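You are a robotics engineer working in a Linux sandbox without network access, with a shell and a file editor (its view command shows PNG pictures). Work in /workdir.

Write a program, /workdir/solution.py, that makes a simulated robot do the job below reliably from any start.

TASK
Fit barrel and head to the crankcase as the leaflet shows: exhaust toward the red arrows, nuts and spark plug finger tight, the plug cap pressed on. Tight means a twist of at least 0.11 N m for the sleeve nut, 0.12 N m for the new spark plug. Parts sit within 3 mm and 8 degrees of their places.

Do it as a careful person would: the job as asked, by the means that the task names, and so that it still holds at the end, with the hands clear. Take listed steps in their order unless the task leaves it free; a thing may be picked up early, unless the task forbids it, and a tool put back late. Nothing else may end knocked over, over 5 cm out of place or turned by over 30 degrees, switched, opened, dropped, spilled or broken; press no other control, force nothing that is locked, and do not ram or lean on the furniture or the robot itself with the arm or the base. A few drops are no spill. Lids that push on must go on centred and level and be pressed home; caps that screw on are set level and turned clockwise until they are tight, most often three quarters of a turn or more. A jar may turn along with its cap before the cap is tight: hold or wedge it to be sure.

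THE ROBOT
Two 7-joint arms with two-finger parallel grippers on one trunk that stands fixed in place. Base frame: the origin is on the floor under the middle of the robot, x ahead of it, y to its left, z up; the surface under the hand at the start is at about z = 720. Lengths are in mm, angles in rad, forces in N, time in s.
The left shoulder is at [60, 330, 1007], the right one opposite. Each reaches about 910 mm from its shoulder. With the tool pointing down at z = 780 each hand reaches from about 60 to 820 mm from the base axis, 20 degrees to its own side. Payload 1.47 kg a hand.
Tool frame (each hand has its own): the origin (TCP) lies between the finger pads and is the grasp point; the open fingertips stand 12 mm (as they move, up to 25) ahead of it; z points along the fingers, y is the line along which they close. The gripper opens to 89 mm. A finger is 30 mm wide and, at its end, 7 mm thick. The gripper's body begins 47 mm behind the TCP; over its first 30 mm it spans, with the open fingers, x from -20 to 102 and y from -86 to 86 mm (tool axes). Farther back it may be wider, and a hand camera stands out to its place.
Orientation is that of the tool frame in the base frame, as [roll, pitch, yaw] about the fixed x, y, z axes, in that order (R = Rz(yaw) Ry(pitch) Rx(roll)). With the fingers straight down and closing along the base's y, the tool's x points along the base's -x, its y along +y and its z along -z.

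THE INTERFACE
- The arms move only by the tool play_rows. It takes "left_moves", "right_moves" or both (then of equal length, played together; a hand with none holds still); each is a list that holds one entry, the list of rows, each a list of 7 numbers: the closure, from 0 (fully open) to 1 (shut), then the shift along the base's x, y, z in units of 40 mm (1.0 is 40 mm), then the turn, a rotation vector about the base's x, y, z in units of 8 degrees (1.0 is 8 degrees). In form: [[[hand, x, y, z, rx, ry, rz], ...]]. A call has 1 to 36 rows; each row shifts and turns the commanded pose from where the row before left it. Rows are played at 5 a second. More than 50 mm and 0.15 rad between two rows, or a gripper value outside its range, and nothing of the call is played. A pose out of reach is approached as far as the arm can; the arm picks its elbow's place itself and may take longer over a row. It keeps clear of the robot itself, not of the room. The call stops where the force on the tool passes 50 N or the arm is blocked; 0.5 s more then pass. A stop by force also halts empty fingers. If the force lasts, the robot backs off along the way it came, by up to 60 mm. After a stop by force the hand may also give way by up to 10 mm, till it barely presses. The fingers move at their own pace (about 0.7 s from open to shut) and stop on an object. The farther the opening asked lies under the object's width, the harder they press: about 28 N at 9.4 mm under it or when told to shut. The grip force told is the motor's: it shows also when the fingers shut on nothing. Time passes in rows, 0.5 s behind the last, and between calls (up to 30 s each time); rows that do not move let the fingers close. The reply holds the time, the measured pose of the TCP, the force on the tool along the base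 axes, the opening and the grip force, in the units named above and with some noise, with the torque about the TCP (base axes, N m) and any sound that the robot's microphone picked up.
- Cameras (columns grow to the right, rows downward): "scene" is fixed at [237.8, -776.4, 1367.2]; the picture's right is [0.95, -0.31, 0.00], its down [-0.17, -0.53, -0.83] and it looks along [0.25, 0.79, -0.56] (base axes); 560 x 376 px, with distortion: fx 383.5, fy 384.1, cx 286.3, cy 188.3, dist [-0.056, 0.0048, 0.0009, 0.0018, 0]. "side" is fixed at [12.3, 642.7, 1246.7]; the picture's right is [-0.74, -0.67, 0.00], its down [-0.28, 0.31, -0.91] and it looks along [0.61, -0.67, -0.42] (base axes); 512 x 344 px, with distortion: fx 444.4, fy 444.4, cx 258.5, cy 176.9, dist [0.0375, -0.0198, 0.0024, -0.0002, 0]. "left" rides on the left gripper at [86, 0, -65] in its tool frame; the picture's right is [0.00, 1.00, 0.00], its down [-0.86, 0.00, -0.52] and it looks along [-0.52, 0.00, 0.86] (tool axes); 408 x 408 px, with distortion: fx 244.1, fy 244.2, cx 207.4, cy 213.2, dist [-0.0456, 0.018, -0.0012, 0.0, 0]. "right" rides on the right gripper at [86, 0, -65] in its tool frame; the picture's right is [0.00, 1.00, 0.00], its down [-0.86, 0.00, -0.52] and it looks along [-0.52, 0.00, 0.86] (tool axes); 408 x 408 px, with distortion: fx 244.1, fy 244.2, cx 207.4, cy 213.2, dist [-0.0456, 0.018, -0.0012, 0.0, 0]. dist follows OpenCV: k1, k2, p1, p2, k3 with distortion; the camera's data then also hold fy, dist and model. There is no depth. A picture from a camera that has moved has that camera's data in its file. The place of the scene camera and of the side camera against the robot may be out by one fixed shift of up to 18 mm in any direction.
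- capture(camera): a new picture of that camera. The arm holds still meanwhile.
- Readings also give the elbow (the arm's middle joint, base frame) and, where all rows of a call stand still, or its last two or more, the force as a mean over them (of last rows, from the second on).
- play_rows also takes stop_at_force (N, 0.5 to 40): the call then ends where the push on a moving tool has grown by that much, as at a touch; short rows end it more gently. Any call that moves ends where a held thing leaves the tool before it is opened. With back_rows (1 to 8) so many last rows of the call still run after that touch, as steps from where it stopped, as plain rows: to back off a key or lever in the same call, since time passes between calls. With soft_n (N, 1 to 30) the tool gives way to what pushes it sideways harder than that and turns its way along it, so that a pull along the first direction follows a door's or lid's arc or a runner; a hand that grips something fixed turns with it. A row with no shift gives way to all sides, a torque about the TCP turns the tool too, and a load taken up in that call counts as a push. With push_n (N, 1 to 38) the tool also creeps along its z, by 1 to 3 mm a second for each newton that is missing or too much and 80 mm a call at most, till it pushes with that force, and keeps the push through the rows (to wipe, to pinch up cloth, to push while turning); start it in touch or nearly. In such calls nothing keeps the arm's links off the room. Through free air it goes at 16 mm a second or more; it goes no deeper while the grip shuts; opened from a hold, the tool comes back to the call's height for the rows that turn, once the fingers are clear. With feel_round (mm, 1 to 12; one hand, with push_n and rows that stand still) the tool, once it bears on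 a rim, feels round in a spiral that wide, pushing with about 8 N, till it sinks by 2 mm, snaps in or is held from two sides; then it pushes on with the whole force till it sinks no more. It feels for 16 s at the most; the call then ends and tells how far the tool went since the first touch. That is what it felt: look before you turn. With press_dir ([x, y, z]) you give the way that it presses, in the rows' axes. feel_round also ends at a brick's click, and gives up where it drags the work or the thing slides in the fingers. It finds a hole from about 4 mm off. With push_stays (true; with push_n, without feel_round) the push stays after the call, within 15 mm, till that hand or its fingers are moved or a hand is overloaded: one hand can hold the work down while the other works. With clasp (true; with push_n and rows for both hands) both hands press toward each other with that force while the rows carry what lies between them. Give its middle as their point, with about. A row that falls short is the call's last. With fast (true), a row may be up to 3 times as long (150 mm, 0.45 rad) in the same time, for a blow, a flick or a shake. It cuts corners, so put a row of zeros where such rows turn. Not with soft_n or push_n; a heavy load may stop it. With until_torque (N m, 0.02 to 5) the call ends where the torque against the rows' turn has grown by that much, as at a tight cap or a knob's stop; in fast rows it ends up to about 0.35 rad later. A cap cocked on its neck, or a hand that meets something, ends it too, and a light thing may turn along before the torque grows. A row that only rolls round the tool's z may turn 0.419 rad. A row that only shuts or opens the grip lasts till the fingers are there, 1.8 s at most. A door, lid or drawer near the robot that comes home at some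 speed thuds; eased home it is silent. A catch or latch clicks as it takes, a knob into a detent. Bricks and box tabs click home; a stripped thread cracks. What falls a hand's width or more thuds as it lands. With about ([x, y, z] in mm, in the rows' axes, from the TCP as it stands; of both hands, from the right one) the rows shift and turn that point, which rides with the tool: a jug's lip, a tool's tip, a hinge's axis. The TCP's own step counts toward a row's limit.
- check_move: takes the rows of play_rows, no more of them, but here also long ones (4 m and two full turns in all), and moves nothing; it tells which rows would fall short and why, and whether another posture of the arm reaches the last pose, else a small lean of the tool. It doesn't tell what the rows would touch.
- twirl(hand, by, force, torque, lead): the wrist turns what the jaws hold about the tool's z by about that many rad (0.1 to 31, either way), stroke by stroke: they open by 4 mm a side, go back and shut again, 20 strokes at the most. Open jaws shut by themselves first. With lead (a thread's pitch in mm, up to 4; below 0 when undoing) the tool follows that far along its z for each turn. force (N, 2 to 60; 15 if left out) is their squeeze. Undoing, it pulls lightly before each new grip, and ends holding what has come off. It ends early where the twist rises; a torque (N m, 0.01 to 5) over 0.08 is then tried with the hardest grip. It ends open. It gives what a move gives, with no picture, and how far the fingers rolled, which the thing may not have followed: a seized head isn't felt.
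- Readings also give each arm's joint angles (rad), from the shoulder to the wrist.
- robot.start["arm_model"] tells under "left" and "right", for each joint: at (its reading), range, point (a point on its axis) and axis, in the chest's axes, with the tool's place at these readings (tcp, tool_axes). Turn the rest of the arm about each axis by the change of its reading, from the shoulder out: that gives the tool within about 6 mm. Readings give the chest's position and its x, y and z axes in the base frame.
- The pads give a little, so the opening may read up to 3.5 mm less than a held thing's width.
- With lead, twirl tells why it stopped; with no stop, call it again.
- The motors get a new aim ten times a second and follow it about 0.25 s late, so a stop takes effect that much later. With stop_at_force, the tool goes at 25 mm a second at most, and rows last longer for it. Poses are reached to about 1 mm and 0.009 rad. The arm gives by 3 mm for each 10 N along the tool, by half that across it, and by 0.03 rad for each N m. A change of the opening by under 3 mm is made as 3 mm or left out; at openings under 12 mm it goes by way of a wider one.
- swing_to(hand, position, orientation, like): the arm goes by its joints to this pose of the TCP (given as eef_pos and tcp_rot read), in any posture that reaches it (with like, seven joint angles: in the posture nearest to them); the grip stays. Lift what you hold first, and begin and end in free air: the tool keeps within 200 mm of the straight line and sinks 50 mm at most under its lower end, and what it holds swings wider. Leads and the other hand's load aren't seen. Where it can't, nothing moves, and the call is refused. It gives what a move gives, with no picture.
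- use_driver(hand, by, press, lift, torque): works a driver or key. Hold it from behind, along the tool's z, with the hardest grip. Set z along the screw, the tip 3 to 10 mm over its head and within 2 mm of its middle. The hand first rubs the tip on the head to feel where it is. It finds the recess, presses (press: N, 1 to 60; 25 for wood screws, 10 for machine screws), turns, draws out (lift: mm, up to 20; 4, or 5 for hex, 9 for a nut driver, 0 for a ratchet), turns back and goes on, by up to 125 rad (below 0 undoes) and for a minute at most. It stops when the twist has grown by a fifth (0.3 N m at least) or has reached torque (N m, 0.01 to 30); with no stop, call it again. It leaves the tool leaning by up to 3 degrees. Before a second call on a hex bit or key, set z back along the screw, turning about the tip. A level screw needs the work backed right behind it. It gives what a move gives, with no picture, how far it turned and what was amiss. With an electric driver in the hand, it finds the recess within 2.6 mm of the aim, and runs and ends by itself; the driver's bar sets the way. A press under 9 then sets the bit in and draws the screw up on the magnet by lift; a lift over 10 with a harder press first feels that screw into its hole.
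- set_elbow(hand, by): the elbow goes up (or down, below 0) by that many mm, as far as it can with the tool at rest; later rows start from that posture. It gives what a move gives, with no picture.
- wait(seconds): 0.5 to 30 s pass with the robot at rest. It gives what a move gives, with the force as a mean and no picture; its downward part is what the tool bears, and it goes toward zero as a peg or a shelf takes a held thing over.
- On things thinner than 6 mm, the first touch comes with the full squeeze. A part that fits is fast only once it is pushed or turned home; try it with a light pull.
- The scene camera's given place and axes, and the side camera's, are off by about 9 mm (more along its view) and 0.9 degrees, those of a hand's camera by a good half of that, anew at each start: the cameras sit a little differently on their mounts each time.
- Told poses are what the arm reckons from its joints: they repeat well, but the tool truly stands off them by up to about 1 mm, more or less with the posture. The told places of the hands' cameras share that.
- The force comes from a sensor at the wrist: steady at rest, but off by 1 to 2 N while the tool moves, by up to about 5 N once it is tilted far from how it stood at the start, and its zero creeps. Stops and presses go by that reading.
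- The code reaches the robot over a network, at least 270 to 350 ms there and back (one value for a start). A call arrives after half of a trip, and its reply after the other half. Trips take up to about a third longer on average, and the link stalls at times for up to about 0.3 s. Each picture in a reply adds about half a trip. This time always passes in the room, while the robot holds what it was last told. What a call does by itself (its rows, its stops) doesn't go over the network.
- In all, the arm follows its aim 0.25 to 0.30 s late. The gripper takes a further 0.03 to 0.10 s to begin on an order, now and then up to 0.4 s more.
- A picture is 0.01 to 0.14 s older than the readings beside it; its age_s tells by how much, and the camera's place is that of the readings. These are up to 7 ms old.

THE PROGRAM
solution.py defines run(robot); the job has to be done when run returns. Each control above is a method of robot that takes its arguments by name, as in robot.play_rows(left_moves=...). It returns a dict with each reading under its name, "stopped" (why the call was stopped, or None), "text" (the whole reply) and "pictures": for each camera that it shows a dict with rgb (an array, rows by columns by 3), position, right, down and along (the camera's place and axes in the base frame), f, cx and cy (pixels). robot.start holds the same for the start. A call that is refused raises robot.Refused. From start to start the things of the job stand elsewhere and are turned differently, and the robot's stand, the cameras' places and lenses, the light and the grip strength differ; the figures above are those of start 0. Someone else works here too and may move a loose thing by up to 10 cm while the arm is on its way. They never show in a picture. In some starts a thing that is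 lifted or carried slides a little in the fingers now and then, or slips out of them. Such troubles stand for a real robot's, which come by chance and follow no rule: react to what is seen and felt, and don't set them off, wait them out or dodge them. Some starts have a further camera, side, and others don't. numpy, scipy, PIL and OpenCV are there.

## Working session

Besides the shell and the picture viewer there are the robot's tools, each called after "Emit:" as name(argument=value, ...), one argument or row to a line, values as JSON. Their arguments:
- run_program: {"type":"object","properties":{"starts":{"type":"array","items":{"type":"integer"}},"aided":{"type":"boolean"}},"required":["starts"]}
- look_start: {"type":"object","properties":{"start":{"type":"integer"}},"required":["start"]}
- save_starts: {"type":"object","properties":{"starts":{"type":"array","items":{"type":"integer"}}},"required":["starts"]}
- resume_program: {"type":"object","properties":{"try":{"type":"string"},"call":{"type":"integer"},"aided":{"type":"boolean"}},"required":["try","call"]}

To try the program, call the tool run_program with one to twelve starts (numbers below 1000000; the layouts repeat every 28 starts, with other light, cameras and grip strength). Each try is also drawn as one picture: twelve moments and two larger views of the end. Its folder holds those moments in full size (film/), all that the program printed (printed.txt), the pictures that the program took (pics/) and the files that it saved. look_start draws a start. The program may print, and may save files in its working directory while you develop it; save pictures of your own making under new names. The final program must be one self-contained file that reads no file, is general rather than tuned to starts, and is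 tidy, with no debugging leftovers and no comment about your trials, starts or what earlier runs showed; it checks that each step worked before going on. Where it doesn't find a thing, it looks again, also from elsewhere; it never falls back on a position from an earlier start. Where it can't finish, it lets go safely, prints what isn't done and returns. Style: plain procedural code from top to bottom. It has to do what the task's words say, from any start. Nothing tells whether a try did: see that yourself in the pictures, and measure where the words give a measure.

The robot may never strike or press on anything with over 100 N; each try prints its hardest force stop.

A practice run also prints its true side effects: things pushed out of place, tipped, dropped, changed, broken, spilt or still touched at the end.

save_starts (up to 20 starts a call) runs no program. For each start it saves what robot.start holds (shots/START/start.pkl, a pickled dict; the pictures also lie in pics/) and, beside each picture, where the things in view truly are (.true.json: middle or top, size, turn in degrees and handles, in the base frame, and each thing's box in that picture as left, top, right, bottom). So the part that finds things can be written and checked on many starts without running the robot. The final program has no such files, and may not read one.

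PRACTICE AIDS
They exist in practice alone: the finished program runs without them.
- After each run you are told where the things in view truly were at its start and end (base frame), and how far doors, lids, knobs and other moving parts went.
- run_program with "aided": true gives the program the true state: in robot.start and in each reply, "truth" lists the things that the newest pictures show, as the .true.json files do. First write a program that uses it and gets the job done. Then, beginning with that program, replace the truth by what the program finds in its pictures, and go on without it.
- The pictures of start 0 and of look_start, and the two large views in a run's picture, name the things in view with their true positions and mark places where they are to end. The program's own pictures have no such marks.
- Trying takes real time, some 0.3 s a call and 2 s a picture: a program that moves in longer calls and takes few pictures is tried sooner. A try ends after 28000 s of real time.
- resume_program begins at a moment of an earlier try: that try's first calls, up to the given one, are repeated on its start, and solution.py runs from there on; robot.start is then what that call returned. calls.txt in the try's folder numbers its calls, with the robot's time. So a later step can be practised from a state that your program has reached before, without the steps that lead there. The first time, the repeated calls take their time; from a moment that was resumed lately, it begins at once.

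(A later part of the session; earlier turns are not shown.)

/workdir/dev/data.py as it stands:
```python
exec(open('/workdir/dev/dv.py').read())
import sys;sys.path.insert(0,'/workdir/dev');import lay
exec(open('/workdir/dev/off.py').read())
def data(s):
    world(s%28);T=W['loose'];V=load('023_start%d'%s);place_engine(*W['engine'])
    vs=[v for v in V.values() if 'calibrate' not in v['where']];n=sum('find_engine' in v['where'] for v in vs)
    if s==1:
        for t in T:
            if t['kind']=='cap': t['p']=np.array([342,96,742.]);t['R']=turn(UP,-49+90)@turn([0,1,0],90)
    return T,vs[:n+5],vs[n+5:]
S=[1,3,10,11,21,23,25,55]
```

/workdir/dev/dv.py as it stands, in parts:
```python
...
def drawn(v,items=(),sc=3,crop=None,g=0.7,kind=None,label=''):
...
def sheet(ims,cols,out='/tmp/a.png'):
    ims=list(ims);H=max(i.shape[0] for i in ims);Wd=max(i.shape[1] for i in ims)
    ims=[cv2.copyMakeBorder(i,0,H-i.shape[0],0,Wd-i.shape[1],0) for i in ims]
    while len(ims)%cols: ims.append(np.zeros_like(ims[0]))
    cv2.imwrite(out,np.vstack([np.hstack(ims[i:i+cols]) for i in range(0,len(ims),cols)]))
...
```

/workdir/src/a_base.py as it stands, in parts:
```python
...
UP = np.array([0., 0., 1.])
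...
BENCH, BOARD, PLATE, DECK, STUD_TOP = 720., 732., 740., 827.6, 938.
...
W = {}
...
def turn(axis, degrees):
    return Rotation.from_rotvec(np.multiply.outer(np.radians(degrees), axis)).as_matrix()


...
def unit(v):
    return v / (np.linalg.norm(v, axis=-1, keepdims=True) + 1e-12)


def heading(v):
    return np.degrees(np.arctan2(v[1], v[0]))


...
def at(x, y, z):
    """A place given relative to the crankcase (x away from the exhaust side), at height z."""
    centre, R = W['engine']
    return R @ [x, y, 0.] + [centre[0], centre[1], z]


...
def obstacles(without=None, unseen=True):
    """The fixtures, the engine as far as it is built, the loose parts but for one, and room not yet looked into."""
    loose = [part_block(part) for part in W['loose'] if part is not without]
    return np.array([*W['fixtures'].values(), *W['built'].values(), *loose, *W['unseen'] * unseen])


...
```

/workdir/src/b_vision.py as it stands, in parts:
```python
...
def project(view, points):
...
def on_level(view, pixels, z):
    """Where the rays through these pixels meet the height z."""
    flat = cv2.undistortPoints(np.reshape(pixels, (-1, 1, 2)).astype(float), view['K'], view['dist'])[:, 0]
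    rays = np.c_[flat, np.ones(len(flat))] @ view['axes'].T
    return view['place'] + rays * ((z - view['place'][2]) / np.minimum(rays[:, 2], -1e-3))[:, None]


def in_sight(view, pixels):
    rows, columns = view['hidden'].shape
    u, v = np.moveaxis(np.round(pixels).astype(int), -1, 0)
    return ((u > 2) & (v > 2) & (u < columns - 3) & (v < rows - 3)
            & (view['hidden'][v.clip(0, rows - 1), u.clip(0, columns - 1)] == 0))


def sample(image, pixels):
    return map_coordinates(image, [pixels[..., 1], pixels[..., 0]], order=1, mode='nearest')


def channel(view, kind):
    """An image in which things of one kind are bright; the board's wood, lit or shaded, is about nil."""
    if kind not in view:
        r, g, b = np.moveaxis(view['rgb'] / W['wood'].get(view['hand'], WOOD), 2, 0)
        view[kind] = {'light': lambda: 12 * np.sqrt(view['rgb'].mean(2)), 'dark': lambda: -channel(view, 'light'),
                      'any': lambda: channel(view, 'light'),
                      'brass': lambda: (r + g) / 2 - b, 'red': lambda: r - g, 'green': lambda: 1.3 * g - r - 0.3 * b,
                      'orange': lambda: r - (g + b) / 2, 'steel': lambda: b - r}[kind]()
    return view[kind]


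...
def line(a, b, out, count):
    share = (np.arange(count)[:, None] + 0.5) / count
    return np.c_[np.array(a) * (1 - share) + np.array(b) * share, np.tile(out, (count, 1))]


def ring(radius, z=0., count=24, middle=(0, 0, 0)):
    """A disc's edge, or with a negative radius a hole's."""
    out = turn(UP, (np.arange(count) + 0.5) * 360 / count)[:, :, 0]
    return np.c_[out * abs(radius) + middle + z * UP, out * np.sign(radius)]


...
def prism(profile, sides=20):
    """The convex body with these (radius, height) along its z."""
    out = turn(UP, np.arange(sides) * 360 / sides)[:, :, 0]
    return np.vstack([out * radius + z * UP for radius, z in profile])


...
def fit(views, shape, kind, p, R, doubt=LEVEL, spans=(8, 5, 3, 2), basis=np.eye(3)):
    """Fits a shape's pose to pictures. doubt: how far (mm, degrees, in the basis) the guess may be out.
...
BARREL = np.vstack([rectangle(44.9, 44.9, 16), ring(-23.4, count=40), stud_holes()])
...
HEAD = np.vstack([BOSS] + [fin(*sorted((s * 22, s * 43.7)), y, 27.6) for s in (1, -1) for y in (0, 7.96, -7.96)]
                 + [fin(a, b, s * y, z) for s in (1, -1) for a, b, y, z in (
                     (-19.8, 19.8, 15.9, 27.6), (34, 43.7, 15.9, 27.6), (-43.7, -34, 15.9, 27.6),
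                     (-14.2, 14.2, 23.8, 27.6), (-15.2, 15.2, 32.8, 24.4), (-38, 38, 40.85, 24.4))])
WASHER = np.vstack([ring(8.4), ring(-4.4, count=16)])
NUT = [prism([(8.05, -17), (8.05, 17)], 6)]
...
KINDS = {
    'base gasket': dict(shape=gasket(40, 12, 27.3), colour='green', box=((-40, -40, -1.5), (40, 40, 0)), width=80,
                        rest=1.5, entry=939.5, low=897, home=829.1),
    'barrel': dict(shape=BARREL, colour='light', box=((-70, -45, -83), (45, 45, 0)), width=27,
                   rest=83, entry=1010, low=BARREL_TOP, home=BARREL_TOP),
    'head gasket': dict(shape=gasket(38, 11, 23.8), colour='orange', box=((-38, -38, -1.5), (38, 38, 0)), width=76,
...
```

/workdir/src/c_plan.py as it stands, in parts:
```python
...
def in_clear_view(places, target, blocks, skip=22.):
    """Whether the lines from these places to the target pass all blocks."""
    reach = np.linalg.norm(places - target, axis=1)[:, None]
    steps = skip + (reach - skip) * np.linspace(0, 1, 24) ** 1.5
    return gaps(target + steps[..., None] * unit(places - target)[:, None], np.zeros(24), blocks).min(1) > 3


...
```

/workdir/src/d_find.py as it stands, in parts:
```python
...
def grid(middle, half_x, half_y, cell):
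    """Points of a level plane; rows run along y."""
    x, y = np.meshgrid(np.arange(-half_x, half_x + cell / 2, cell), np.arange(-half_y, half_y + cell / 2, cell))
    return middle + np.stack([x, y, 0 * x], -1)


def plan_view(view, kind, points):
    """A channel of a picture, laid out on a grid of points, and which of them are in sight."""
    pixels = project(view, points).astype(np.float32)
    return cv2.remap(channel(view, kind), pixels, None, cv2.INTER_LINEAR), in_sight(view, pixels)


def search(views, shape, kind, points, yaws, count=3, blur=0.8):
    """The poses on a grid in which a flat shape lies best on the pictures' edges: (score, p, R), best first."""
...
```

```bash
cd /workdir && cat > /tmp/det.py <<'E'
def blobs(view, name, points):
    """Brass or red patches of about a nut's or the cap's size on a grid: (score, p, R with z along the patch)."""
    (red, seen), (brass, _), (light, _) = (plan_view(view, kind, points) for kind in ('red', 'brass', 'grey'))
    mask = seen & ((brass > 12 + 0.2 * light) & (red < 0.55 * brass) if name == 'nut' else (red > 15 + 0.55 * light))
    count, labels = cv2.connectedComponents(cv2.morphologyEx(np.uint8(mask), cv2.MORPH_OPEN, np.ones((3, 3))))
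    cell, found = points[0, 1, 0] - points[0, 0, 0], []
    for label in range(1, count):
        patch = points[labels == label]
        spread, axes = np.linalg.eigh(np.cov(patch.T))
        share = len(patch) * cell ** 2 / {'nut': 560, 'cap': 900}[name]
        if 0.25 < share < 3.5 and 2.2 < np.sqrt(spread[1]) < 13:
            found.append((min(share, 1), patch.mean(0), turn(UP, heading(axes[:, 2])) @ turn([0, 1, 0], 90), share,np.sqrt(spread[1:])))
    return found
E
sed -i "s/'any': lambda: channel(view, 'light'),/'any': lambda: channel(view, 'light'), 'grey': lambda: (r + g + b) \/ 3,/" src/b_vision.py
cat > /tmp/t.py <<'E'
exec(open('/workdir/dev/data.py').read());exec(open('/tmp/det.py').read())
for s in S:
    T,sv,cv=data(s);G=grid(at(-10,0,740),200,450,1.5)
    for name in ('nut','cap'):
        ts=[t for t in T if t['kind']==name];hit=[[] for t in ts];false=[]
        for v in sv:
            for sc,p,R,sh,sp in blobs(v,name,G):
                d=[np.linalg.norm((t['p']-p)[:2]) for t in ts]
                if min(d)<25: hit[np.argmin(d)].append('%d/%.1f'%(min(d),sh))
                else: false.append('(%d,%d)%.1f'%(*(p-at(0,0,0))[:2],sh))
        print(s,name,' | '.join(' '.join(h) for h in hit),'FALSE',*false)
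E
python /tmp/t.py
```

```text
1 nut 4/0.9 1/1.1 | 5/0.4 1/0.3 0/1.3 10/0.5 | 0/1.1 | 0/1.2 0/1.2 0/1.1 1/1.1 0/1.2 FALSE
1 cap  FALSE (-101,-313)0.5 (-96,-322)0.8
3 nut 7/1.0 3/0.9 3/1.0 | 0/1.0 | 0/1.0 | 0/1.1 0/1.2 FALSE
3 cap 2/1.0 6/1.1 2/1.0 FALSE
10 nut 12/0.3 0/0.9 1/1.1 | 7/0.5 0/1.1 0/1.0 | 1/1.0 1/1.0 | 1/1.0 12/0.5 FALSE
10 cap 3/0.7 12/0.4 3/0.8 2/1.0 1/1.1 1/0.8 FALSE
11 nut 0/1.4 0/1.1 0/1.1 | 1/1.2 0/1.1 | 1/0.9 1/1.2 0/1.1 0/1.1 | 1/1.1 1/1.1 0/1.1 0/1.2 FALSE
11 cap 1/0.9 0/1.2 FALSE
21 nut 1/1.1 | 1/1.1 1/1.3 | 2/1.0 1/1.1 1/1.1 | 1/1.0 2/0.8 FALSE
21 cap 3/1.0 10/0.4 12/1.0 4/0.7 3/1.0 FALSE
23 nut 2/1.4 0/1.2 | 0/1.0 1/1.0 | 4/1.2 0/1.0 | 0/1.4 1/1.3 5/0.5 0/1.2 FALSE
23 cap 9/1.1 2/0.9 4/0.8 9/0.3 FALSE
25 nut 0/1.1 2/1.1 1/0.9 | 4/0.8 | 1/1.1 1/0.9 2/1.0 1/1.1 | 5/1.0 2/1.1 7/0.7 FALSE
25 cap 7/1.1 0/0.8 5/1.0 3/0.5 7/1.1 FALSE
55 nut 1/1.2 0/1.1 0/1.0 2/1.0 2/1.2 | 0/1.0 | 0/1.1 0/1.2 0/1.1 1/1.1 2/1.2 | 0/1.1 FALSE
55 cap 3/0.7 5/0.5 4/0.8 1/0.8 FALSE
```

```bash
cd /workdir && sed -i "s/'grey': lambda: (r + g + b) \/ 3,/'grey': lambda: (r + g + b) \/ 3, 'white': lambda: 12 * np.sqrt(view['rgb'].min(2)),/" src/b_vision.py
cat >> /tmp/det.py <<'E'
def bar(start, end, radius, count):
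    return np.vstack([line([start, s * radius, 0], [end, s * radius, 0], [0, s, 0], count) for s in (1, -1)])
PL1=np.vstack([bar(-3,24,5.6,12),line([26,-4,0],[26,4,0],[1,0,0],3),bar(-14,-6,11,3)])
PL2=np.vstack([bar(-3,24,5.6,12),line([26,-4,0],[26,4,0],[1,0,0],3),bar(-14,-6,11,4),bar(-21,-16,9.2,2),bar(-33,-23,5.3,4),line([-33.5,-4,0],[-33.5,4,0],[-1,0,0],3)])
E
cat > /tmp/t.py <<'E'
exec(open('/workdir/dev/data.py').read());exec(open('/tmp/det.py').read())
for s in S:
    T,sv,cv=data(s)
    for name,shape,kind,z,yaws,cnt in (('plug',PL1,'white',742,range(0,360,15),2),('plug',PL2,'steel',742,range(0,360,15),2),('barrel',BARREL,'light',815,range(0,90,6),1),('head',HEAD,'light',760,range(0,180,6),1),
         ('base gasket',KINDS['base gasket']['shape'],'green',745.5,range(0,90,10),1),('head gasket',KINDS['head gasket']['shape'],'orange',745.5,range(0,90,10),1),('washer',WASHER,'steel',743.6,[0],5)):
        if name not in sys.argv[1:]: continue
        G=grid(at(-10,0,z),200,450,1.5);ts=[t for t in T if t['kind']==name];hit=[[] for t in ts];false=[];t0=time.time()
        for v in sv:
            for sc,p,R in search([v],shape,kind,G,yaws,cnt):
                d=[np.linalg.norm((t['p']-p)[:2]) for t in ts]
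                if min(d)<(15 if name!='plug' else 25): hit[np.argmin(d)].append('%d/%.2f'%(min(d),sc))
                else: false.append((sc,'(%d,%d)%.2f'%(*(p-at(0,0,0))[:2],sc)))
        print(s,name,kind,' | '.join(' '.join(h) for h in hit),'FALSE',*[f for _,f in sorted(false)[::-1][:4]],'%.1fs'%(time.time()-t0))
E
python /tmp/t.py plug barrel head "base gasket" "head gasket" washer | sort -s -k2,3
```

```text
1 barrel light 0/0.84 2/0.42 FALSE (-10,-2)0.32 (42,147)0.32 (-11,4)0.30 (-115,-47)0.27 0.9s
3 barrel light 0/0.72 1/0.73 FALSE (-71,-3)0.26 (0,7)0.26 (78,158)0.23 (-176,-195)0.20 0.9s
10 barrel light 1/0.87 0/0.87 1/0.63 FALSE (-8,2)0.28 (10,-19)0.27 (25,-99)0.21 1.0s
11 barrel light 1/0.60 1/0.70 FALSE (-4,0)0.27 (-5,31)0.25 (61,36)0.24 (69,-323)0.21 1.0s
21 barrel light 1/0.77 1/0.87 2/0.42 FALSE (-8,0)0.28 (-10,-1)0.26 (39,-113)0.21 1.0s
23 barrel light 0/0.80 2/0.48 FALSE (43,147)0.31 (-10,4)0.30 (-2,3)0.27 (85,-325)0.19 1.0s
25 barrel light 1/0.46 0/0.87 FALSE (91,158)0.29 (-37,13)0.28 (-10,-1)0.25 (-10,-160)0.19 1.0s
55 barrel light 1/0.75 0/0.83 FALSE (-8,-4)0.32 (43,148)0.31 (-70,-4)0.30 (21,-163)0.22 1.0s
1 base gasket green 2/0.87 0/0.89 0/0.86 1/0.37 FALSE (-149,16)0.20 (-28,-41)0.18 0.5s
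3 base gasket green 0/0.84 0/0.85 0/0.66 1/0.36 FALSE (-37,-48)0.20 (-25,-43)0.16 0.6s
10 base gasket green 1/0.84 0/0.88 0/0.88 1/0.70 FALSE (-35,-48)0.20 (-26,-43)0.17 0.6s
11 base gasket green 1/0.84 1/0.86 0/0.63 0/0.40 FALSE (-37,-47)0.20 (-26,-58)0.16 0.6s
21 base gasket green 1/0.81 0/0.85 1/0.84 1/0.82 FALSE (-37,-47)0.20 (-26,-43)0.15 0.6s
23 base gasket green 2/0.86 1/0.87 0/0.86 0/0.56 FALSE (-37,-47)0.20 (-26,-41)0.15 0.6s
25 base gasket green 1/0.85 1/0.87 2/0.86 1/0.85 FALSE (-28,-54)0.19 (-98,-67)0.17 0.6s
55 base gasket green 0/0.87 1/0.89 0/0.88 3/0.22 FALSE (-37,-49)0.20 (-35,-23)0.18 0.6s
1 head gasket orange 3/0.55 11/0.22 2/0.80 0/0.54 1/0.28 FALSE (13,109)0.22 0.5s
3 head gasket orange 0/0.47 2/0.51 0/0.67 FALSE (-43,-69)0.23 (-5,26)0.22 (-26,-124)0.21 0.6s
10 head gasket orange 2/0.38 8/0.25 1/0.68 FALSE (-40,-64)0.23 (-41,-69)0.23 (-5,22)0.20 0.6s
11 head gasket orange 2/0.43 2/0.46 1/0.68 FALSE (-43,-67)0.24 (-41,-67)0.21 (-40,-127)0.18 0.6s
21 head gasket orange 2/0.43 7/0.32 2/0.80 FALSE (4,30)0.28 (-41,-68)0.22 (-136,45)0.21 0.6s
23 head gasket orange 3/0.42 6/0.35 2/0.81 FALSE (3,-28)0.25 (-44,-70)0.21 (-22,27)0.20 0.6s
25 head gasket orange 1/0.61 7/0.34 3/0.82 FALSE (6,-30)0.25 (54,-201)0.23 (-41,-67)0.23 0.6s
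55 head gasket orange 1/0.46 2/0.71 3/0.28 FALSE (-41,-68)0.27 (55,300)0.23 (-41,-68)0.22 0.6s
1 head light 1/0.56 9/0.17 9/0.22 8/0.22 9/0.35 1/0.56 FALSE 1.8s
3 head light 0/0.44 FALSE (-29,13)0.16 (-20,182)0.14 (-62,-187)0.13 (99,146)0.13 1.8s
10 head light 0/0.35 FALSE (-67,200)0.15 (-86,271)0.15 (-28,11)0.14 (-133,232)0.13 1.9s
11 head light 1/0.38 FALSE (-29,13)0.16 (99,204)0.14 (-56,-179)0.13 (-19,36)0.13 1.9s
21 head light 1/0.42 10/0.18 FALSE (-16,-37)0.14 (-127,82)0.14 (-65,-176)0.13 (153,-398)0.12 1.9s
23 head light 1/0.37 5/0.16 FALSE (-29,13)0.14 (-85,-11)0.14 (-19,39)0.13 (154,-386)0.12 1.8s
25 head light 3/0.41 7/0.17 FALSE (-131,-22)0.14 (-28,-12)0.13 (-95,251)0.13 (157,-388)0.12 1.8s
55 head light 3/0.41 FALSE (-64,-179)0.15 (-56,-179)0.14 (-19,36)0.14 (-166,270)0.14 1.8s
1 plug steel 3/0.67 FALSE (-161,-143)0.79 (-151,180)0.77 (-175,-154)0.73 (-167,193)0.70 2.3s
3 plug steel 2/0.77 2/0.77 FALSE (37,190)0.65 (37,185)0.63 (7,35)0.63 (66,152)0.63 2.3s
10 plug steel 2/0.75 5/0.76 0/0.78 2/0.78 FALSE (-134,-181)0.80 (-149,-196)0.77 (66,152)0.66 (39,176)0.64 2.4s
11 plug steel 2/0.74 1/0.72 FALSE (-151,153)0.77 (-170,163)0.66 (37,190)0.64 (37,189)0.63 2.3s
21 plug steel 0/0.71 10/0.68 1/0.71 FALSE (-158,172)0.78 (-172,183)0.70 (34,189)0.64 (72,219)0.64 2.3s
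23 plug steel 2/0.67 1/0.80 3/0.80 FALSE (-65,9)0.67 (-67,1)0.65 (72,154)0.64 (-67,-7)0.63 2.4s
25 plug steel 1/0.73 4/0.75 0/0.75 FALSE (-152,163)0.78 (51,40)0.69 (75,217)0.63 (103,179)0.62 2.3s
55 plug steel 2/0.81 2/0.80 2/0.80 0/0.79 3/0.80 FALSE (-142,-142)0.77 (-137,177)0.76 (37,189)0.67 (-67,7)0.66 2.3s
1 plug white 4/0.82 3/0.84 FALSE (1,-19)0.81 (91,4)0.80 (15,-20)0.78 (15,45)0.78 2.1s
3 plug white 2/0.81 2/0.81 FALSE (6,34)0.79 (-16,-55)0.78 (-1,-22)0.78 (45,44)0.75 2.1s
10 plug white 2/0.79 7/0.72 5/0.75 0/0.80 2/0.82 FALSE (0,-25)0.82 (-38,-73)0.77 (-11,25)0.74 (-1,26)0.74 2.1s
11 plug white 1/0.77 24/0.68 1/0.79 FALSE (0,-23)0.79 (-148,154)0.78 (3,33)0.76 (1,-37)0.73 2.2s
21 plug white 1/0.80 5/0.75 5/0.76 1/0.83 FALSE (-1,-25)0.82 (0,-38)0.77 (-1,24)0.77 (-11,27)0.75 2.1s
23 plug white 1/0.76 1/0.85 3/0.84 FALSE (-113,6)0.78 (9,-62)0.74 (4,55)0.73 (0,-19)0.71 2.2s
25 plug white 0/0.82 6/0.81 0/0.82 FALSE (0,-24)0.82 (1,-37)0.78 (42,41)0.76 (-49,68)0.73 2.1s
55 plug white 2/0.84 6/0.81 2/0.85 0/0.81 3/0.85 FALSE (1,-22)0.82 (-136,177)0.80 (3,33)0.77 (-152,231)0.76 2.1s
1 washer steel 1/0.88 0/0.87 0/0.89 0/0.88 1/0.89 | 0/0.84 0/0.89 0/0.89 1/0.43 | 0/0.76 0/0.89 0/0.89 | 1/0.87 0/0.89 FALSE (-158,-22)0.50 (100,25)0.45 (-175,51)0.44 (-67,-25)0.43 0.1s
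3 washer steel 0/0.85 0/0.89 0/0.90 0/0.88 | 0/0.83 0/0.91 | 0/0.81 2/0.44 1/0.90 | 0/0.92 FALSE (-71,371)0.43 (-65,26)0.42 (4,371)0.42 (-67,-24)0.42 0.1s
10 washer steel 0/0.85 0/0.89 0/0.88 1/0.86 | 0/0.82 0/0.89 0/0.88 | 0/0.81 0/0.87 0/0.87 | 2/0.32 0/0.86 0/0.90 FALSE (-124,356)0.47 (43,271)0.43 (-137,281)0.43 (-65,-24)0.41 0.1s
11 washer steel 1/0.85 0/0.86 0/0.91 0/0.87 | 2/0.82 1/0.86 1/0.89 1/0.36 | 1/0.81 0/0.85 0/0.91 | 0/0.82 0/0.90 FALSE (-89,375)0.44 (-65,27)0.41 (-116,318)0.39 (-70,387)0.39 0.1s
21 washer steel 1/0.83 4/0.83 1/0.87 1/0.90 2/0.83 | 2/0.80 2/0.87 1/0.90 2/0.81 | 1/0.78 2/0.86 0/0.89 1/0.61 | 2/0.76 1/0.90 FALSE (-128,333)0.47 (-130,409)0.43 (-128,352)0.41 (-136,384)0.41 0.1s
23 washer steel 2/0.88 2/0.87 0/0.90 0/0.93 1/0.88 | 3/0.84 0/0.89 0/0.93 2/0.85 | 2/0.84 1/0.88 1/0.92 1/0.85 | 2/0.53 0/0.86 0/0.93 FALSE (-65,27)0.51 (-67,28)0.47 (-56,384)0.45 (-62,397)0.44 0.1s
25 washer steel 1/0.87 2/0.88 1/0.91 3/0.92 3/0.88 | 2/0.85 2/0.90 3/0.91 3/0.86 | 2/0.84 1/0.90 3/0.92 | 1/0.65 3/0.92 FALSE (-91,334)0.50 (-37,317)0.47 (-70,385)0.46 (-46,326)0.46 0.1s
55 washer steel 0/0.88 1/0.87 0/0.89 0/0.90 2/0.90 | 0/0.86 0/0.90 0/0.89 | 1/0.83 0/0.89 0/0.88 | 0/0.41 0/0.88 0/0.90 FALSE (-65,-25)0.45 (-65,27)0.44 (-35,400)0.44 (-67,-23)0.42 0.1s
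```

```bash
cd /workdir && cat >> /tmp/det.py <<'E'
def plug_likeness(view, p, R):
    """How much a place looks like the plug: a white insulator, grey hexagon and dark thread in a row."""
    def seen(kind, start, end):
        return np.median(sample(channel(view, kind), project(view, p + np.outer(np.linspace(start, end, 9), R[:, 2]))))
    white, dark = seen('grey', 0, 22), seen('grey', -31, -24)
    neutral = min(seen('steel', a, b) / (seen('grey', a, b) + 5) for a, b in ((0, 22), (-19, -7), (-31, -24)))
    return (white - dark) / (white + dark), neutral, white
E
cat > /tmp/t.py <<'E'
exec(open('/workdir/dev/data.py').read());exec(open('/tmp/det.py').read())
for s in S:
    T,sv,cv=data(s);ts=[t for t in T if t['kind']=='plug'];B=obstacles(ts[0],False);B=B[B[:,8]>745]
    G=grid(at(-10,0,742),200,450,1.5);hit=[];false=[];t0=time.time()
    for v in sv:
        for sc,p,R in search([v],PL1,'white',G,range(0,360,15),10):
            R=R@turn([0,1,0],90)
            if not in_clear_view(v['place'][None],p,B,0)[0]: continue
            d=np.linalg.norm((ts[0]['p']-p)[:2]);c,n,w=plug_likeness(v,p,R);tx='%.2f,%.2f,%.2f,%d'%(sc,c,n,w)
            if d<25: hit.append('%d/'%d+tx)
            else: false.append((sc*min(c,.4),'(%d,%d)'%(*(p-at(0,0,0))[:2],)+tx))
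    print(s,*hit,'\n    FALSE',*[f for _,f in sorted(false)[::-1][:5]])
E
python /tmp/t.py
```

```text
1 4/0.82,0.67,0.27,260 19/0.68,0.33,-0.05,260 3/0.84,0.61,0.28,257 17/0.68,0.28,-0.03,260 
    FALSE (-181,-155)0.72,0.67,0.35,208 (-67,15)0.67,0.11,-0.03,152 (-188,-361)0.65,-0.06,-0.01,106
3 2/0.81,0.71,0.41,258 21/0.69,0.34,0.05,261 2/0.81,0.70,0.39,236 18/0.68,0.41,0.05,237 
    FALSE (-4,-97)0.48,0.28,-0.08,136 (-65,-106)0.49,0.19,-0.88,133 (6,97)0.58,0.12,-0.05,116 (-65,31)0.67,0.09,0.07,126 (-65,-16)0.69,0.07,0.04,110
10 2/0.79,0.58,0.39,218 17/0.70,0.32,0.06,216 7/0.72,0.49,0.39,252 5/0.75,0.49,0.37,261 23/0.72,0.23,0.26,261 0/0.80,0.55,0.39,249 23/0.66,0.31,0.11,250 12/0.60,0.26,0.03,225 2/0.82,0.62,0.39,246 24/0.69,0.33,0.06,247 
    FALSE (-166,-238)0.66,0.39,0.14,250 (-65,-10)0.57,0.38,0.32,87 (82,7)0.69,0.13,-0.05,174 (82,-7)0.62,0.11,-0.05,173 (-103,-97)0.70,0.10,0.09,160
11 1/0.77,0.59,0.38,234 24/0.57,-0.10,0.03,83 1/0.79,0.63,0.39,206 
    FALSE (-67,9)0.67,0.14,0.31,88 (6,97)0.61,0.09,-0.06,121 (-74,112)0.66,0.02,-0.04,90 (-67,7)0.66,0.02,0.29,98
21 1/0.80,0.71,0.28,237 14/0.67,0.39,0.00,236 5/0.75,0.44,0.16,236 22/0.69,0.32,0.01,228 5/0.76,0.88,0.00,128 1/0.83,0.73,0.34,252 
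    FALSE (-137,-14)0.70,0.39,0.08,103 (-154,81)0.65,0.32,-0.11,123 (-185,0)0.68,0.08,0.07,123 (-193,-118)0.51,-0.07,0.11,100 (-65,-16)0.67,-0.07,0.02,87
23 16/0.70,0.58,0.10,262 1/0.85,0.68,0.37,255 13/0.68,0.59,0.11,254 3/0.84,0.63,0.41,251 19/0.71,0.58,0.10,251 
    FALSE (-65,16)0.65,0.18,-0.03,138 (-65,-14)0.65,0.15,0.08,115 (-65,31)0.67,0.12,0.27,146 (-65,-29)0.65,-0.01,-0.02,109 (-193,-76)0.54,-0.14,0.12,139
25 0/0.82,0.68,0.44,254 19/0.67,0.39,-0.00,254 6/0.81,0.68,0.44,235 0/0.82,0.67,0.45,253 21/0.68,0.36,0.02,257 
    FALSE (-65,-9)0.61,0.44,0.32,103 (-136,11)0.64,0.21,-0.14,70 (-65,-30)0.58,0.10,0.11,108 (27,-213)0.59,0.10,-0.66,138 (52,-408)0.64,-0.05,0.30,110
55 2/0.84,0.56,0.40,261 16/0.66,0.30,-0.87,261 6/0.81,0.48,0.40,262 12/0.67,0.34,0.01,262 2/0.85,0.57,0.40,262 0/0.81,0.62,0.40,261 22/0.68,0.40,0.01,261 14/0.61,0.38,0.03,257 3/0.85,0.58,0.40,261 
    FALSE (-160,331)0.64,0.21,-0.10,132 (-37,-190)0.66,0.09,-0.58,155 (-65,21)0.68,0.06,-0.58,163 (-65,-16)0.64,0.06,-0.07,119 (-64,-31)0.62,-0.04,-0.33,103
```

```bash
cd /workdir && cat > /tmp/t.py <<'E'
exec(open('/workdir/dev/data.py').read());exec(open('/tmp/det.py').read())
ims=[]
STUB=[prism([(13,45),(13,70)])@turn([0,-1,0],90).T+[0,0,-50]]
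for s in S:
    T,sv,cv=data(s);t=[t for t in T if t['kind']=='barrel'][0]
    vs=sorted(sv+cv,key=lambda v:np.linalg.norm(v['place']-t['p']-t['R']@[-110,0,150]));vs=[v for v in vs if in_sight(v,project(v,t['p']+t['R']@[-60,0,-45]))][:2]
    for v in vs:
        p,R,sc=fit([v],BARREL,'light',t['p'],t['R'])
        ims.append(drawn(v,[(STUB,p+R@[0,0,0],R)],sc=2,crop=(70,*project(v,p+R@[-50,0,-40])),label='%d %.2f'%(s,sc)))
        pts=p+grid([-60,0,-38],6,6,2)@R.T;uv=project(v,pts);r,g,b=[sample(v['rgb'][...,k],uv)/W['wood'][v['hand']][k] for k in range(3)]
        print(s,np.median((r-g)/(r+g)).round(2),np.median((g-b)/(g+b)).round(2),np.median(g).round(),end=' | ')
sheet(ims,6)
E
python /tmp/t.py
```

```text
1 0.06 -0.02 75.0 | 1 0.03 -0.04 115.0 | 3 0.03 -0.05 89.0 | 3 0.04 -0.04 83.0 | 10 0.04 -0.04 62.0 | 10 0.05 -0.03 71.0 | 11 0.03 -0.04 77.0 | 11 0.06 -0.02 64.0 | 21 0.05 -0.03 63.0 | 21 0.0 -0.07 80.0 | 23 0.04 -0.04 76.0 | 23 0.04 -0.04 78.0 | 25 0.03 -0.06 91.0 | 25 0.08 0.01 20.0 | 55 0.02 -0.06 116.0 | 55 0.04 -0.04 88.0 | 
```

View /tmp/a.png

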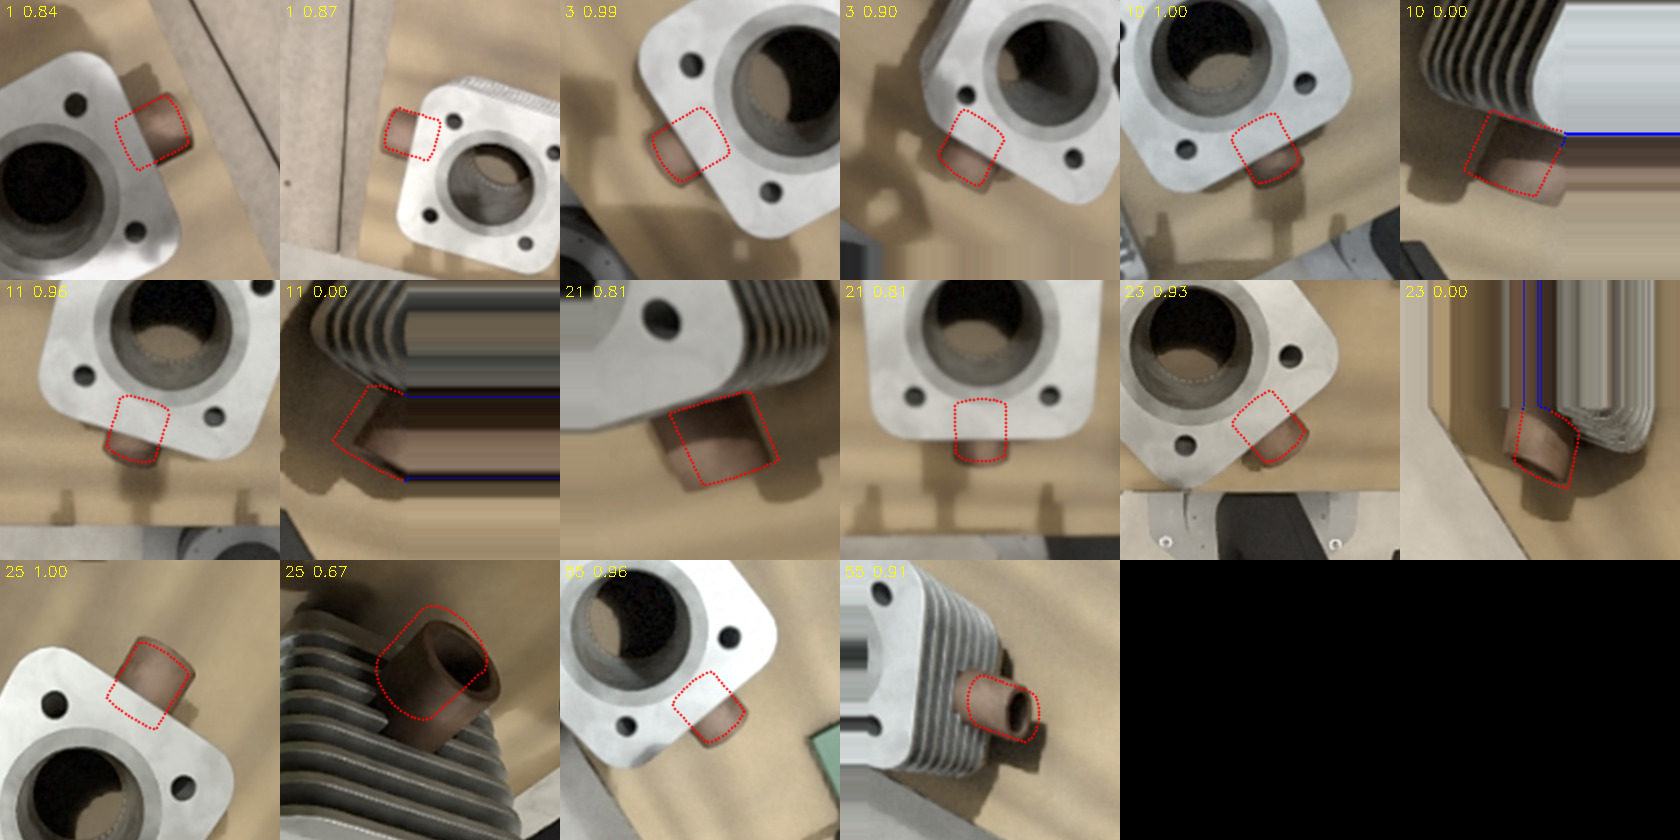

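```bash
cd /workdir && cat >> /tmp/det.py <<'E'
def tint(view, kind, points):
    pixels = project(view, points)
    return sample(channel(view, kind), pixels).mean() / sample(channel(view, 'grey'), pixels).mean()
E
cat > /tmp/t.py <<'E'
exec(open('/workdir/dev/data.py').read());exec(open('/tmp/det.py').read())
A=[];Bq=[]
for s in S:
    T,sv,cv=data(s);t=[t for t in T if t['kind']=='barrel'][0];B=obstacles(t,False);seen=set()
    for v in sv+cv:
        for k,R in enumerate(t['R']@turn(UP,[0,90,180,270])):
            pts=t['p']+(grid([0,0,0],7,7,2)@turn([0,1,0],90).T+[-46,0,-43]).reshape(-1,3)@R.T;f=unit(v['place']-pts.mean(0))@-R[:,0]
            if f>.2 and in_sight(v,project(v,pts)).all() and in_clear_view(v['place'][None],pts.mean(0),B)[0]:
                (A if k==0 else Bq).append((f,tint(v,'steel',pts),tint(v,'red',pts),sample(channel(v,'grey'),project(v,pts)).mean()))
                if any(v is x for x in sv) and f>.3: seen.add(k)
    print(s,seen,end=' ')
for X in (A,Bq):
    X=np.array(X);print(len(X));print(X[np.argsort(X[:,1])].T[:,:: max(1,len(X)//22)])
E
python /tmp/t.py
```

```text
1 {2} 3 {1} 10 {1, 2} 11 {1} 21 {1, 2} 23 {1} 25 {0, 1} 55 {0, 1} 4
[[  0.6    0.36   0.51   0.49]
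 [ -0.27  -0.03  -0.01   0.01]
 [  0.19   0.09   0.08   0.07]
 [ 14.2   72.72 100.37  85.87]]
26
[[  0.67   0.48   0.43   0.42   0.2    0.63   0.74   0.26   0.2    0.47   0.38   0.46   0.38   0.37   0.3    0.29   0.38   0.35   0.5    0.27   0.58   0.39   0.46
    0.4    0.25   0.49]
 [ -0.1   -0.01   0.08   0.16   0.19   0.21   0.22   0.24   0.26   0.26   0.3    0.3    0.32   0.34   0.35   0.37   0.38   0.38   0.39   0.39   0.39   0.4    0.41
    0.42   0.43   0.44]
 [  0.02  -0.01  -0.03  -0.06  -0.06  -0.07  -0.08  -0.08  -0.08  -0.1   -0.11  -0.1   -0.11  -0.12  -0.12  -0.12  -0.13  -0.13  -0.13  -0.12  -0.13  -0.14  -0.14
   -0.14  -0.14  -0.15]
 [ 20.16  25.58  25.76  50.13  51.67  47.34  52.68  42.76  59.62  35.83  46.45  40.97  51.4   60.47  48.36 172.32  64.46 109.29 108.38 108.54  71.35 112.14 116.23
   81.3   88.67  99.22]]
```

```bash
cd /workdir && cat >> /tmp/det.py <<'E'
def lying(yaw, slope=0.):
    return turn(UP, yaw) @ turn([0, 1, 0], 90 - slope) @ turn(UP, 30)

def fit_rod(views, name, p, R):
    kind = KINDS[name]
    starts = [(kind['rest'] + height, lying(heading(R[:, 2]), slope)) for height, slope in ((BOARD, 0), (BENCH, 0), (BOARD - 3, 30), (BOARD - 3, -30))]
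    starts.append((BENCH + 17, np.eye(3)))
    fits = []
    for z, axes in starts:
        place = np.mean([on_level(view, project(view, p), z)[0] for view in views], 0)
        fits.append(fit(views, kind['shape'], kind['colour'], place, axes, (9, 9, 9, 15, 15, 15), (12, 8, 5, 3, 2)))
    return fits
def bore(view, p, R):
    face = p - 17 * R[:, 2]
    inner, outer = (np.median(sample(channel(view, 'grey'), project(view, face + ring(r)[:, :3] @ R.T))) for r in (2, 5.7))
    side = np.median(sample(channel(view, 'grey'), project(view, p + np.outer(np.linspace(-8,8,5), R[:,2]))))
    return unit(view['place'] - face) @ -R[:, 2], inner / outer, inner / side
E
cat > /tmp/t.py <<'E'
exec(open('/workdir/dev/data.py').read());exec(open('/tmp/det.py').read())
ims=[]
for s in S:
    T,sv,cv=data(s)
    for t in sorted([t for t in T if t['kind']=='nut'],key=lambda t:t['p'][1]):
        vs=[v for v in cv if abs(np.linalg.norm(v['place']-t['p'])-150)<3]
        if not vs: continue
        bl=[min(blobs(v,'nut',grid(t['p']*[1,1,0]+[0,0,740],60,60,1)),key=lambda b:np.linalg.norm(b[1]-t['p'])) for v in vs]
        t0=time.time();F=fit_rod(vs,'nut',np.mean([b[1] for b in bl],0),bl[0][2]);p,R,sc=max(F,key=lambda f:f[2])
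        if R[:,2]@t['R'][:,2]<0: R=R@turn([1,0,0],180)
        print(s,len(vs),np.array([f[2] for f in F]),'err',(p-t['p']).round(1),'%.0f'%np.degrees(np.arccos(R[:,2]@t['R'][:,2])),'%.1fs'%(time.time()-t0),*[np.array(b) for RR in (R,R@turn([1,0,0],180)) for b in [max(bore(v,p,RR) for v in vs)]])
        ims+=[drawn(v,[(NUT,p,R)],sc=3,crop=(34,),label='%d'%s) for v in vs]
sheet(ims,8)
E
python /tmp/t.py
```

```text
1 1 [0.73 0.65 0.76 0.73 0.58] err [ 2.1 -4.5  0.4] 20 0.1s [-0.87  1.19  2.83] [0.81 0.84 0.84]
10 2 [0.97 0.96 0.95 0.97 0.4 ] err [ 0.  -0.1  1.4] 1 0.1s [0.51 1.   0.31] [0.51 0.89 0.4 ]
11 2 [0.79 0.81 0.79 0.82 0.45] err [ 0.1 -0.1  1.1] 8 0.1s [0.53 1.01 0.5 ] [0.52 0.72 0.18]
11 2 [0.83 0.86 0.83 0.85 0.38] err [-0.1  0.1  1. ] 5 0.1s [0.52 1.   0.43] [0.35 0.71 0.29]
21 2 [0.95 0.95 0.94 0.94 0.36] err [ 0.1 -0.2  1.1] 20 0.1s [0.51 0.97 0.28] [0.53 0.49 0.11]
21 2 [0.77 0.77 0.77 0.31 0.27] err [-0.5  0.  -0. ] 72 0.1s [0.71 0.42 0.39] [-0.5   0.88  0.95]
23 2 [0.9  0.9  0.9  0.91 0.16] err [-0.4 -0.4  0.7] 64 0.1s [0.08 0.92 0.33] [0.1  1.16 0.81]
25 2 [0.86 0.86 0.87 0.85 0.2 ] err [ 1.  -0.4  1.1] 19 0.1s [0.5  0.99 0.44] [0.5  0.79 0.35]
25 1 [0.82 0.86 0.61 0.85 0.65] err [ 1.1 -2.  -1.9] 11 0.1s [-0.55  0.68  1.02] [0.38 0.68 0.39]
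55 2 [0.71 0.71 0.69 0.69 0.51] err [-1.   0.3  0. ] 7 0.1s [0.51 1.08 0.28] [0.54 0.37 0.35]
55 2 [0.92 0.92 0.92 0.92 0.2 ] err [-0.4 -0.2 -0.2] 18 0.1s [0.26 0.93 0.39] [0.47 0.96 0.19]
```

View /tmp/a.png

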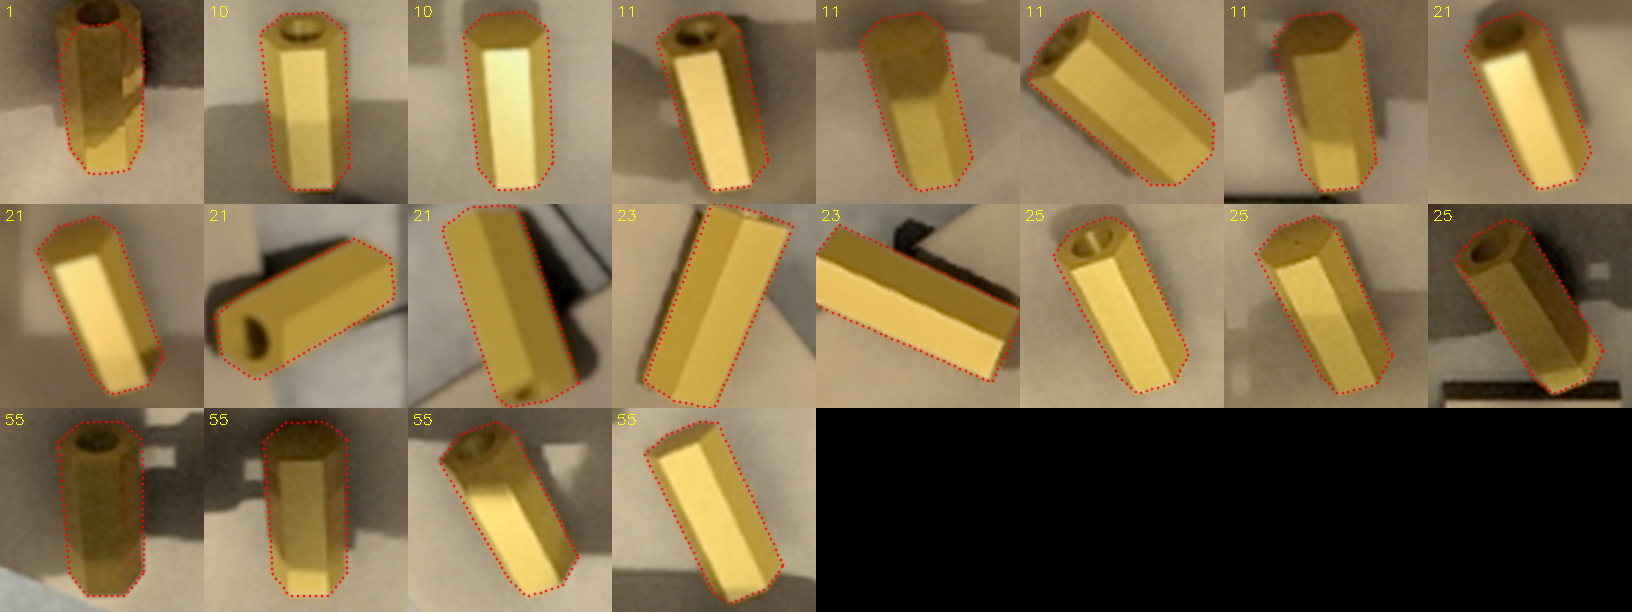

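```bash
cd /workdir && cat >> /tmp/det.py <<'E'
def bore(view, p, R):
    face = p - 17 * R[:, 2]
    inner, outer = (sample(channel(view, 'grey'), project(view, face + np.vstack([ring(r)[:, :3] for r in radii]) @ R.T)) for radii in ((1.8, 2.6, 3.3), (5.2,6)))
    return unit(view['place'] - face) @ -R[:, 2], 1-np.percentile(inner,20) / np.median(outer), np.std(inner)/np.median(outer),np.std(outer)/np.median(outer)
E
python /tmp/t.py | sed 's/.*s \[/[/'
```

```text
[-0.87  0.17  0.2   0.26] [0.81 0.14 0.05 0.17]
[0.51 0.06 0.05 0.16] [0.51 0.58 0.33 0.1 ]
[0.53 0.06 0.06 0.11] [0.52 0.77 0.48 0.13]
[0.52 0.09 0.07 0.11] [0.35 0.49 0.16 0.16]
[0.51 0.1  0.05 0.21] [0.53 0.54 0.05 0.34]
[0.71 0.85 0.35 0.04] [-0.5   0.2   0.16  0.17]
[0.08 0.08 0.07 0.28] [0.1  0.27 0.24 0.1 ]
[0.5  0.08 0.06 0.1 ] [0.5  0.36 0.32 0.1 ]
[-0.55  0.41  0.24  0.32] [0.38 0.52 0.2  0.26]
[0.51 0.12 0.14 0.21] [0.54 0.67 0.09 0.24]
[0.26 0.1  0.02 0.12] [0.47 0.34 0.22 0.13]
```

```bash
cd /workdir && ls runs | tr '\n' ' '; cat dev/lib.py | sed -n 1,134p | cut -c1-220 | grep -n -A14 "def \(lower\|creep\|feel\|steps\|touch\)" | head -70; cut -c1-200 dev/m8.py dev/m9.py dev/m10.py
```

```text
003_start0 004_start0 005_start0 006_start0 007_start0 008_start0 009_start0 011_start0 012_start0 013_start0 014_start0 015_start0 015_start1 015_start11 015_start3 015_start4 015_start6 016_start12 016_start19 016_start2 016_start8 017_start0 018_start0 019_start0 020_start0 021_start1 021_start10 021_start11 021_start12 021_start17 021_start21 021_start23 021_start25 021_start27 021_start3 021_start59 021_start9 022_start1 023_start1 023_start10 023_start11 023_start21 023_start23 023_start25 023_start3 023_start55 from lib import *
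import kin
np.set_printoptions(precision=2,suppress=True,linewidth=150)
st=pickle.load(open('/workdir/shots/0/start.pkl','rb'))
a=kin.Arm(st,'right')
P=pickle.load(open('../runs/012_start0/pics.pkl','rb'))
q=np.array([1.042, -0.571, -0.623, 2.213, -0.325, 1.419, 0.553])
from scipy.spatial.transform import Slerp
for n in ['c%d'%i for i in range(7)]:
    r=P[n][1];p0,R0=a.fk(q)[:2];p1=np.array(r['right_eef_pos']);R1=Rot.from_euler('xyz',r['right_tcp_rot'])
    sl=Slerp([0,1],Rot.concatenate([Rot.from_matrix(R0),R1]))
    for t in np.linspace(0,1,30): q,e=a.ik(p0+(p1-p0)*t,sl(t).as_matrix(),q)
    print(n,q,np.array(r['right_joint angles'])-q);q=np.array(r['right_joint angles'])
# finger overlays
ims=[]
for f,n,h in (('013','w2_hover','right'),('013','n0','right'),('012','w0','right'),('005','self_1','left'),('005','self_0.8','left'),('011','g_done','left')):
    pic,r=pickle.load(open('../runs/%s_start0/pics.pkl'%f,'rb'))[n]
    off=np.load('off0_%s.npy'%h);w=r[h+'_gripper_width'];R=Rot.from_euler('xyz',r[h+'_tcp_rot']).as_matrix();p=np.array(r[h+'_eef_pos'])
    im=ortho(pic,p+R@[15,0,0],R[:,1],-R[:,2],(60,35),0.125,off)
    ims.append(grid(gam(im,.5),(60,35),.125,10));print(n,w,tip(w))
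cv2.imwrite('/tmp/a.png',np.vstack([np.hstack(ims[i:i+2]) for i in (0,2,4)]))
from lib import *
P=pickle.load(open('../runs/005_start0/pics.pkl','rb'))
off=np.load('off0_right.npy');ims=[]
for n,ax in (('grip_side',0),('grip_open',1)):
    pic,r=P[n];h='left';R=Rot.from_euler('xyz',r[h+'_tcp_rot']).as_matrix();p=np.array(r[h+'_eef_pos'])
    print((np.array(pic['position'])-p)@R)
    im=ortho(pic,p+R@[0,0,-100],R[:,ax],-R[:,2],(130,140),0.28,off)
    ims.append(grid(gam(im,.5),(130,140),.28,20))
cv2.imwrite('/tmp/a.png',np.hstack(ims))
from lib import *
P=load('../runs/012_start0/pics.pkl','../runs/011_start0/pics.pkl','../runs/005_start0/pics.pkl','../runs/006_start0/pics.pkl','../runs/004_start0/pics.pkl')
R=np.load('off0_right.npy');L=np.load('off0_left.npy')
st=pickle.load(open('/workdir/shots/0/start.pkl','rb'))
C=np.array([543,-25,0.])
ims=[]
for pic,off,z in ((P['c6'],R,850),(st['pictures']['scene'],None,850),(st['pictures']['scene'],None,732),(st['pictures']['side'],None,732)):
    ims.append(grid(gam(ortho(pic,C+[0,0,z],[0,-1,0],[-1,0,0],(700,350),1.5,off),.7),(700,350),1.5,100))
cv2.imwrite('/tmp/a.png',np.vstack([np.hstack(ims[:2]),np.hstack(ims[2:])]))
ims=[]
for n,off in (('cc',L),('cc_a',L),('cc_b',L),('cc_c',L),('cc_d',L),('cc_side_lo',R)):
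    ims.append(cv2.resize(gam(P[n]['rgb'][:,:,::-1],.7),None,fx=1.5,fy=1.5,interpolation=cv2.INTER_CUBIC))
cv2.imwrite('/tmp/b.png',np.vstack([np.hstack(ims[:3]),np.hstack(ims[3:])]))
```

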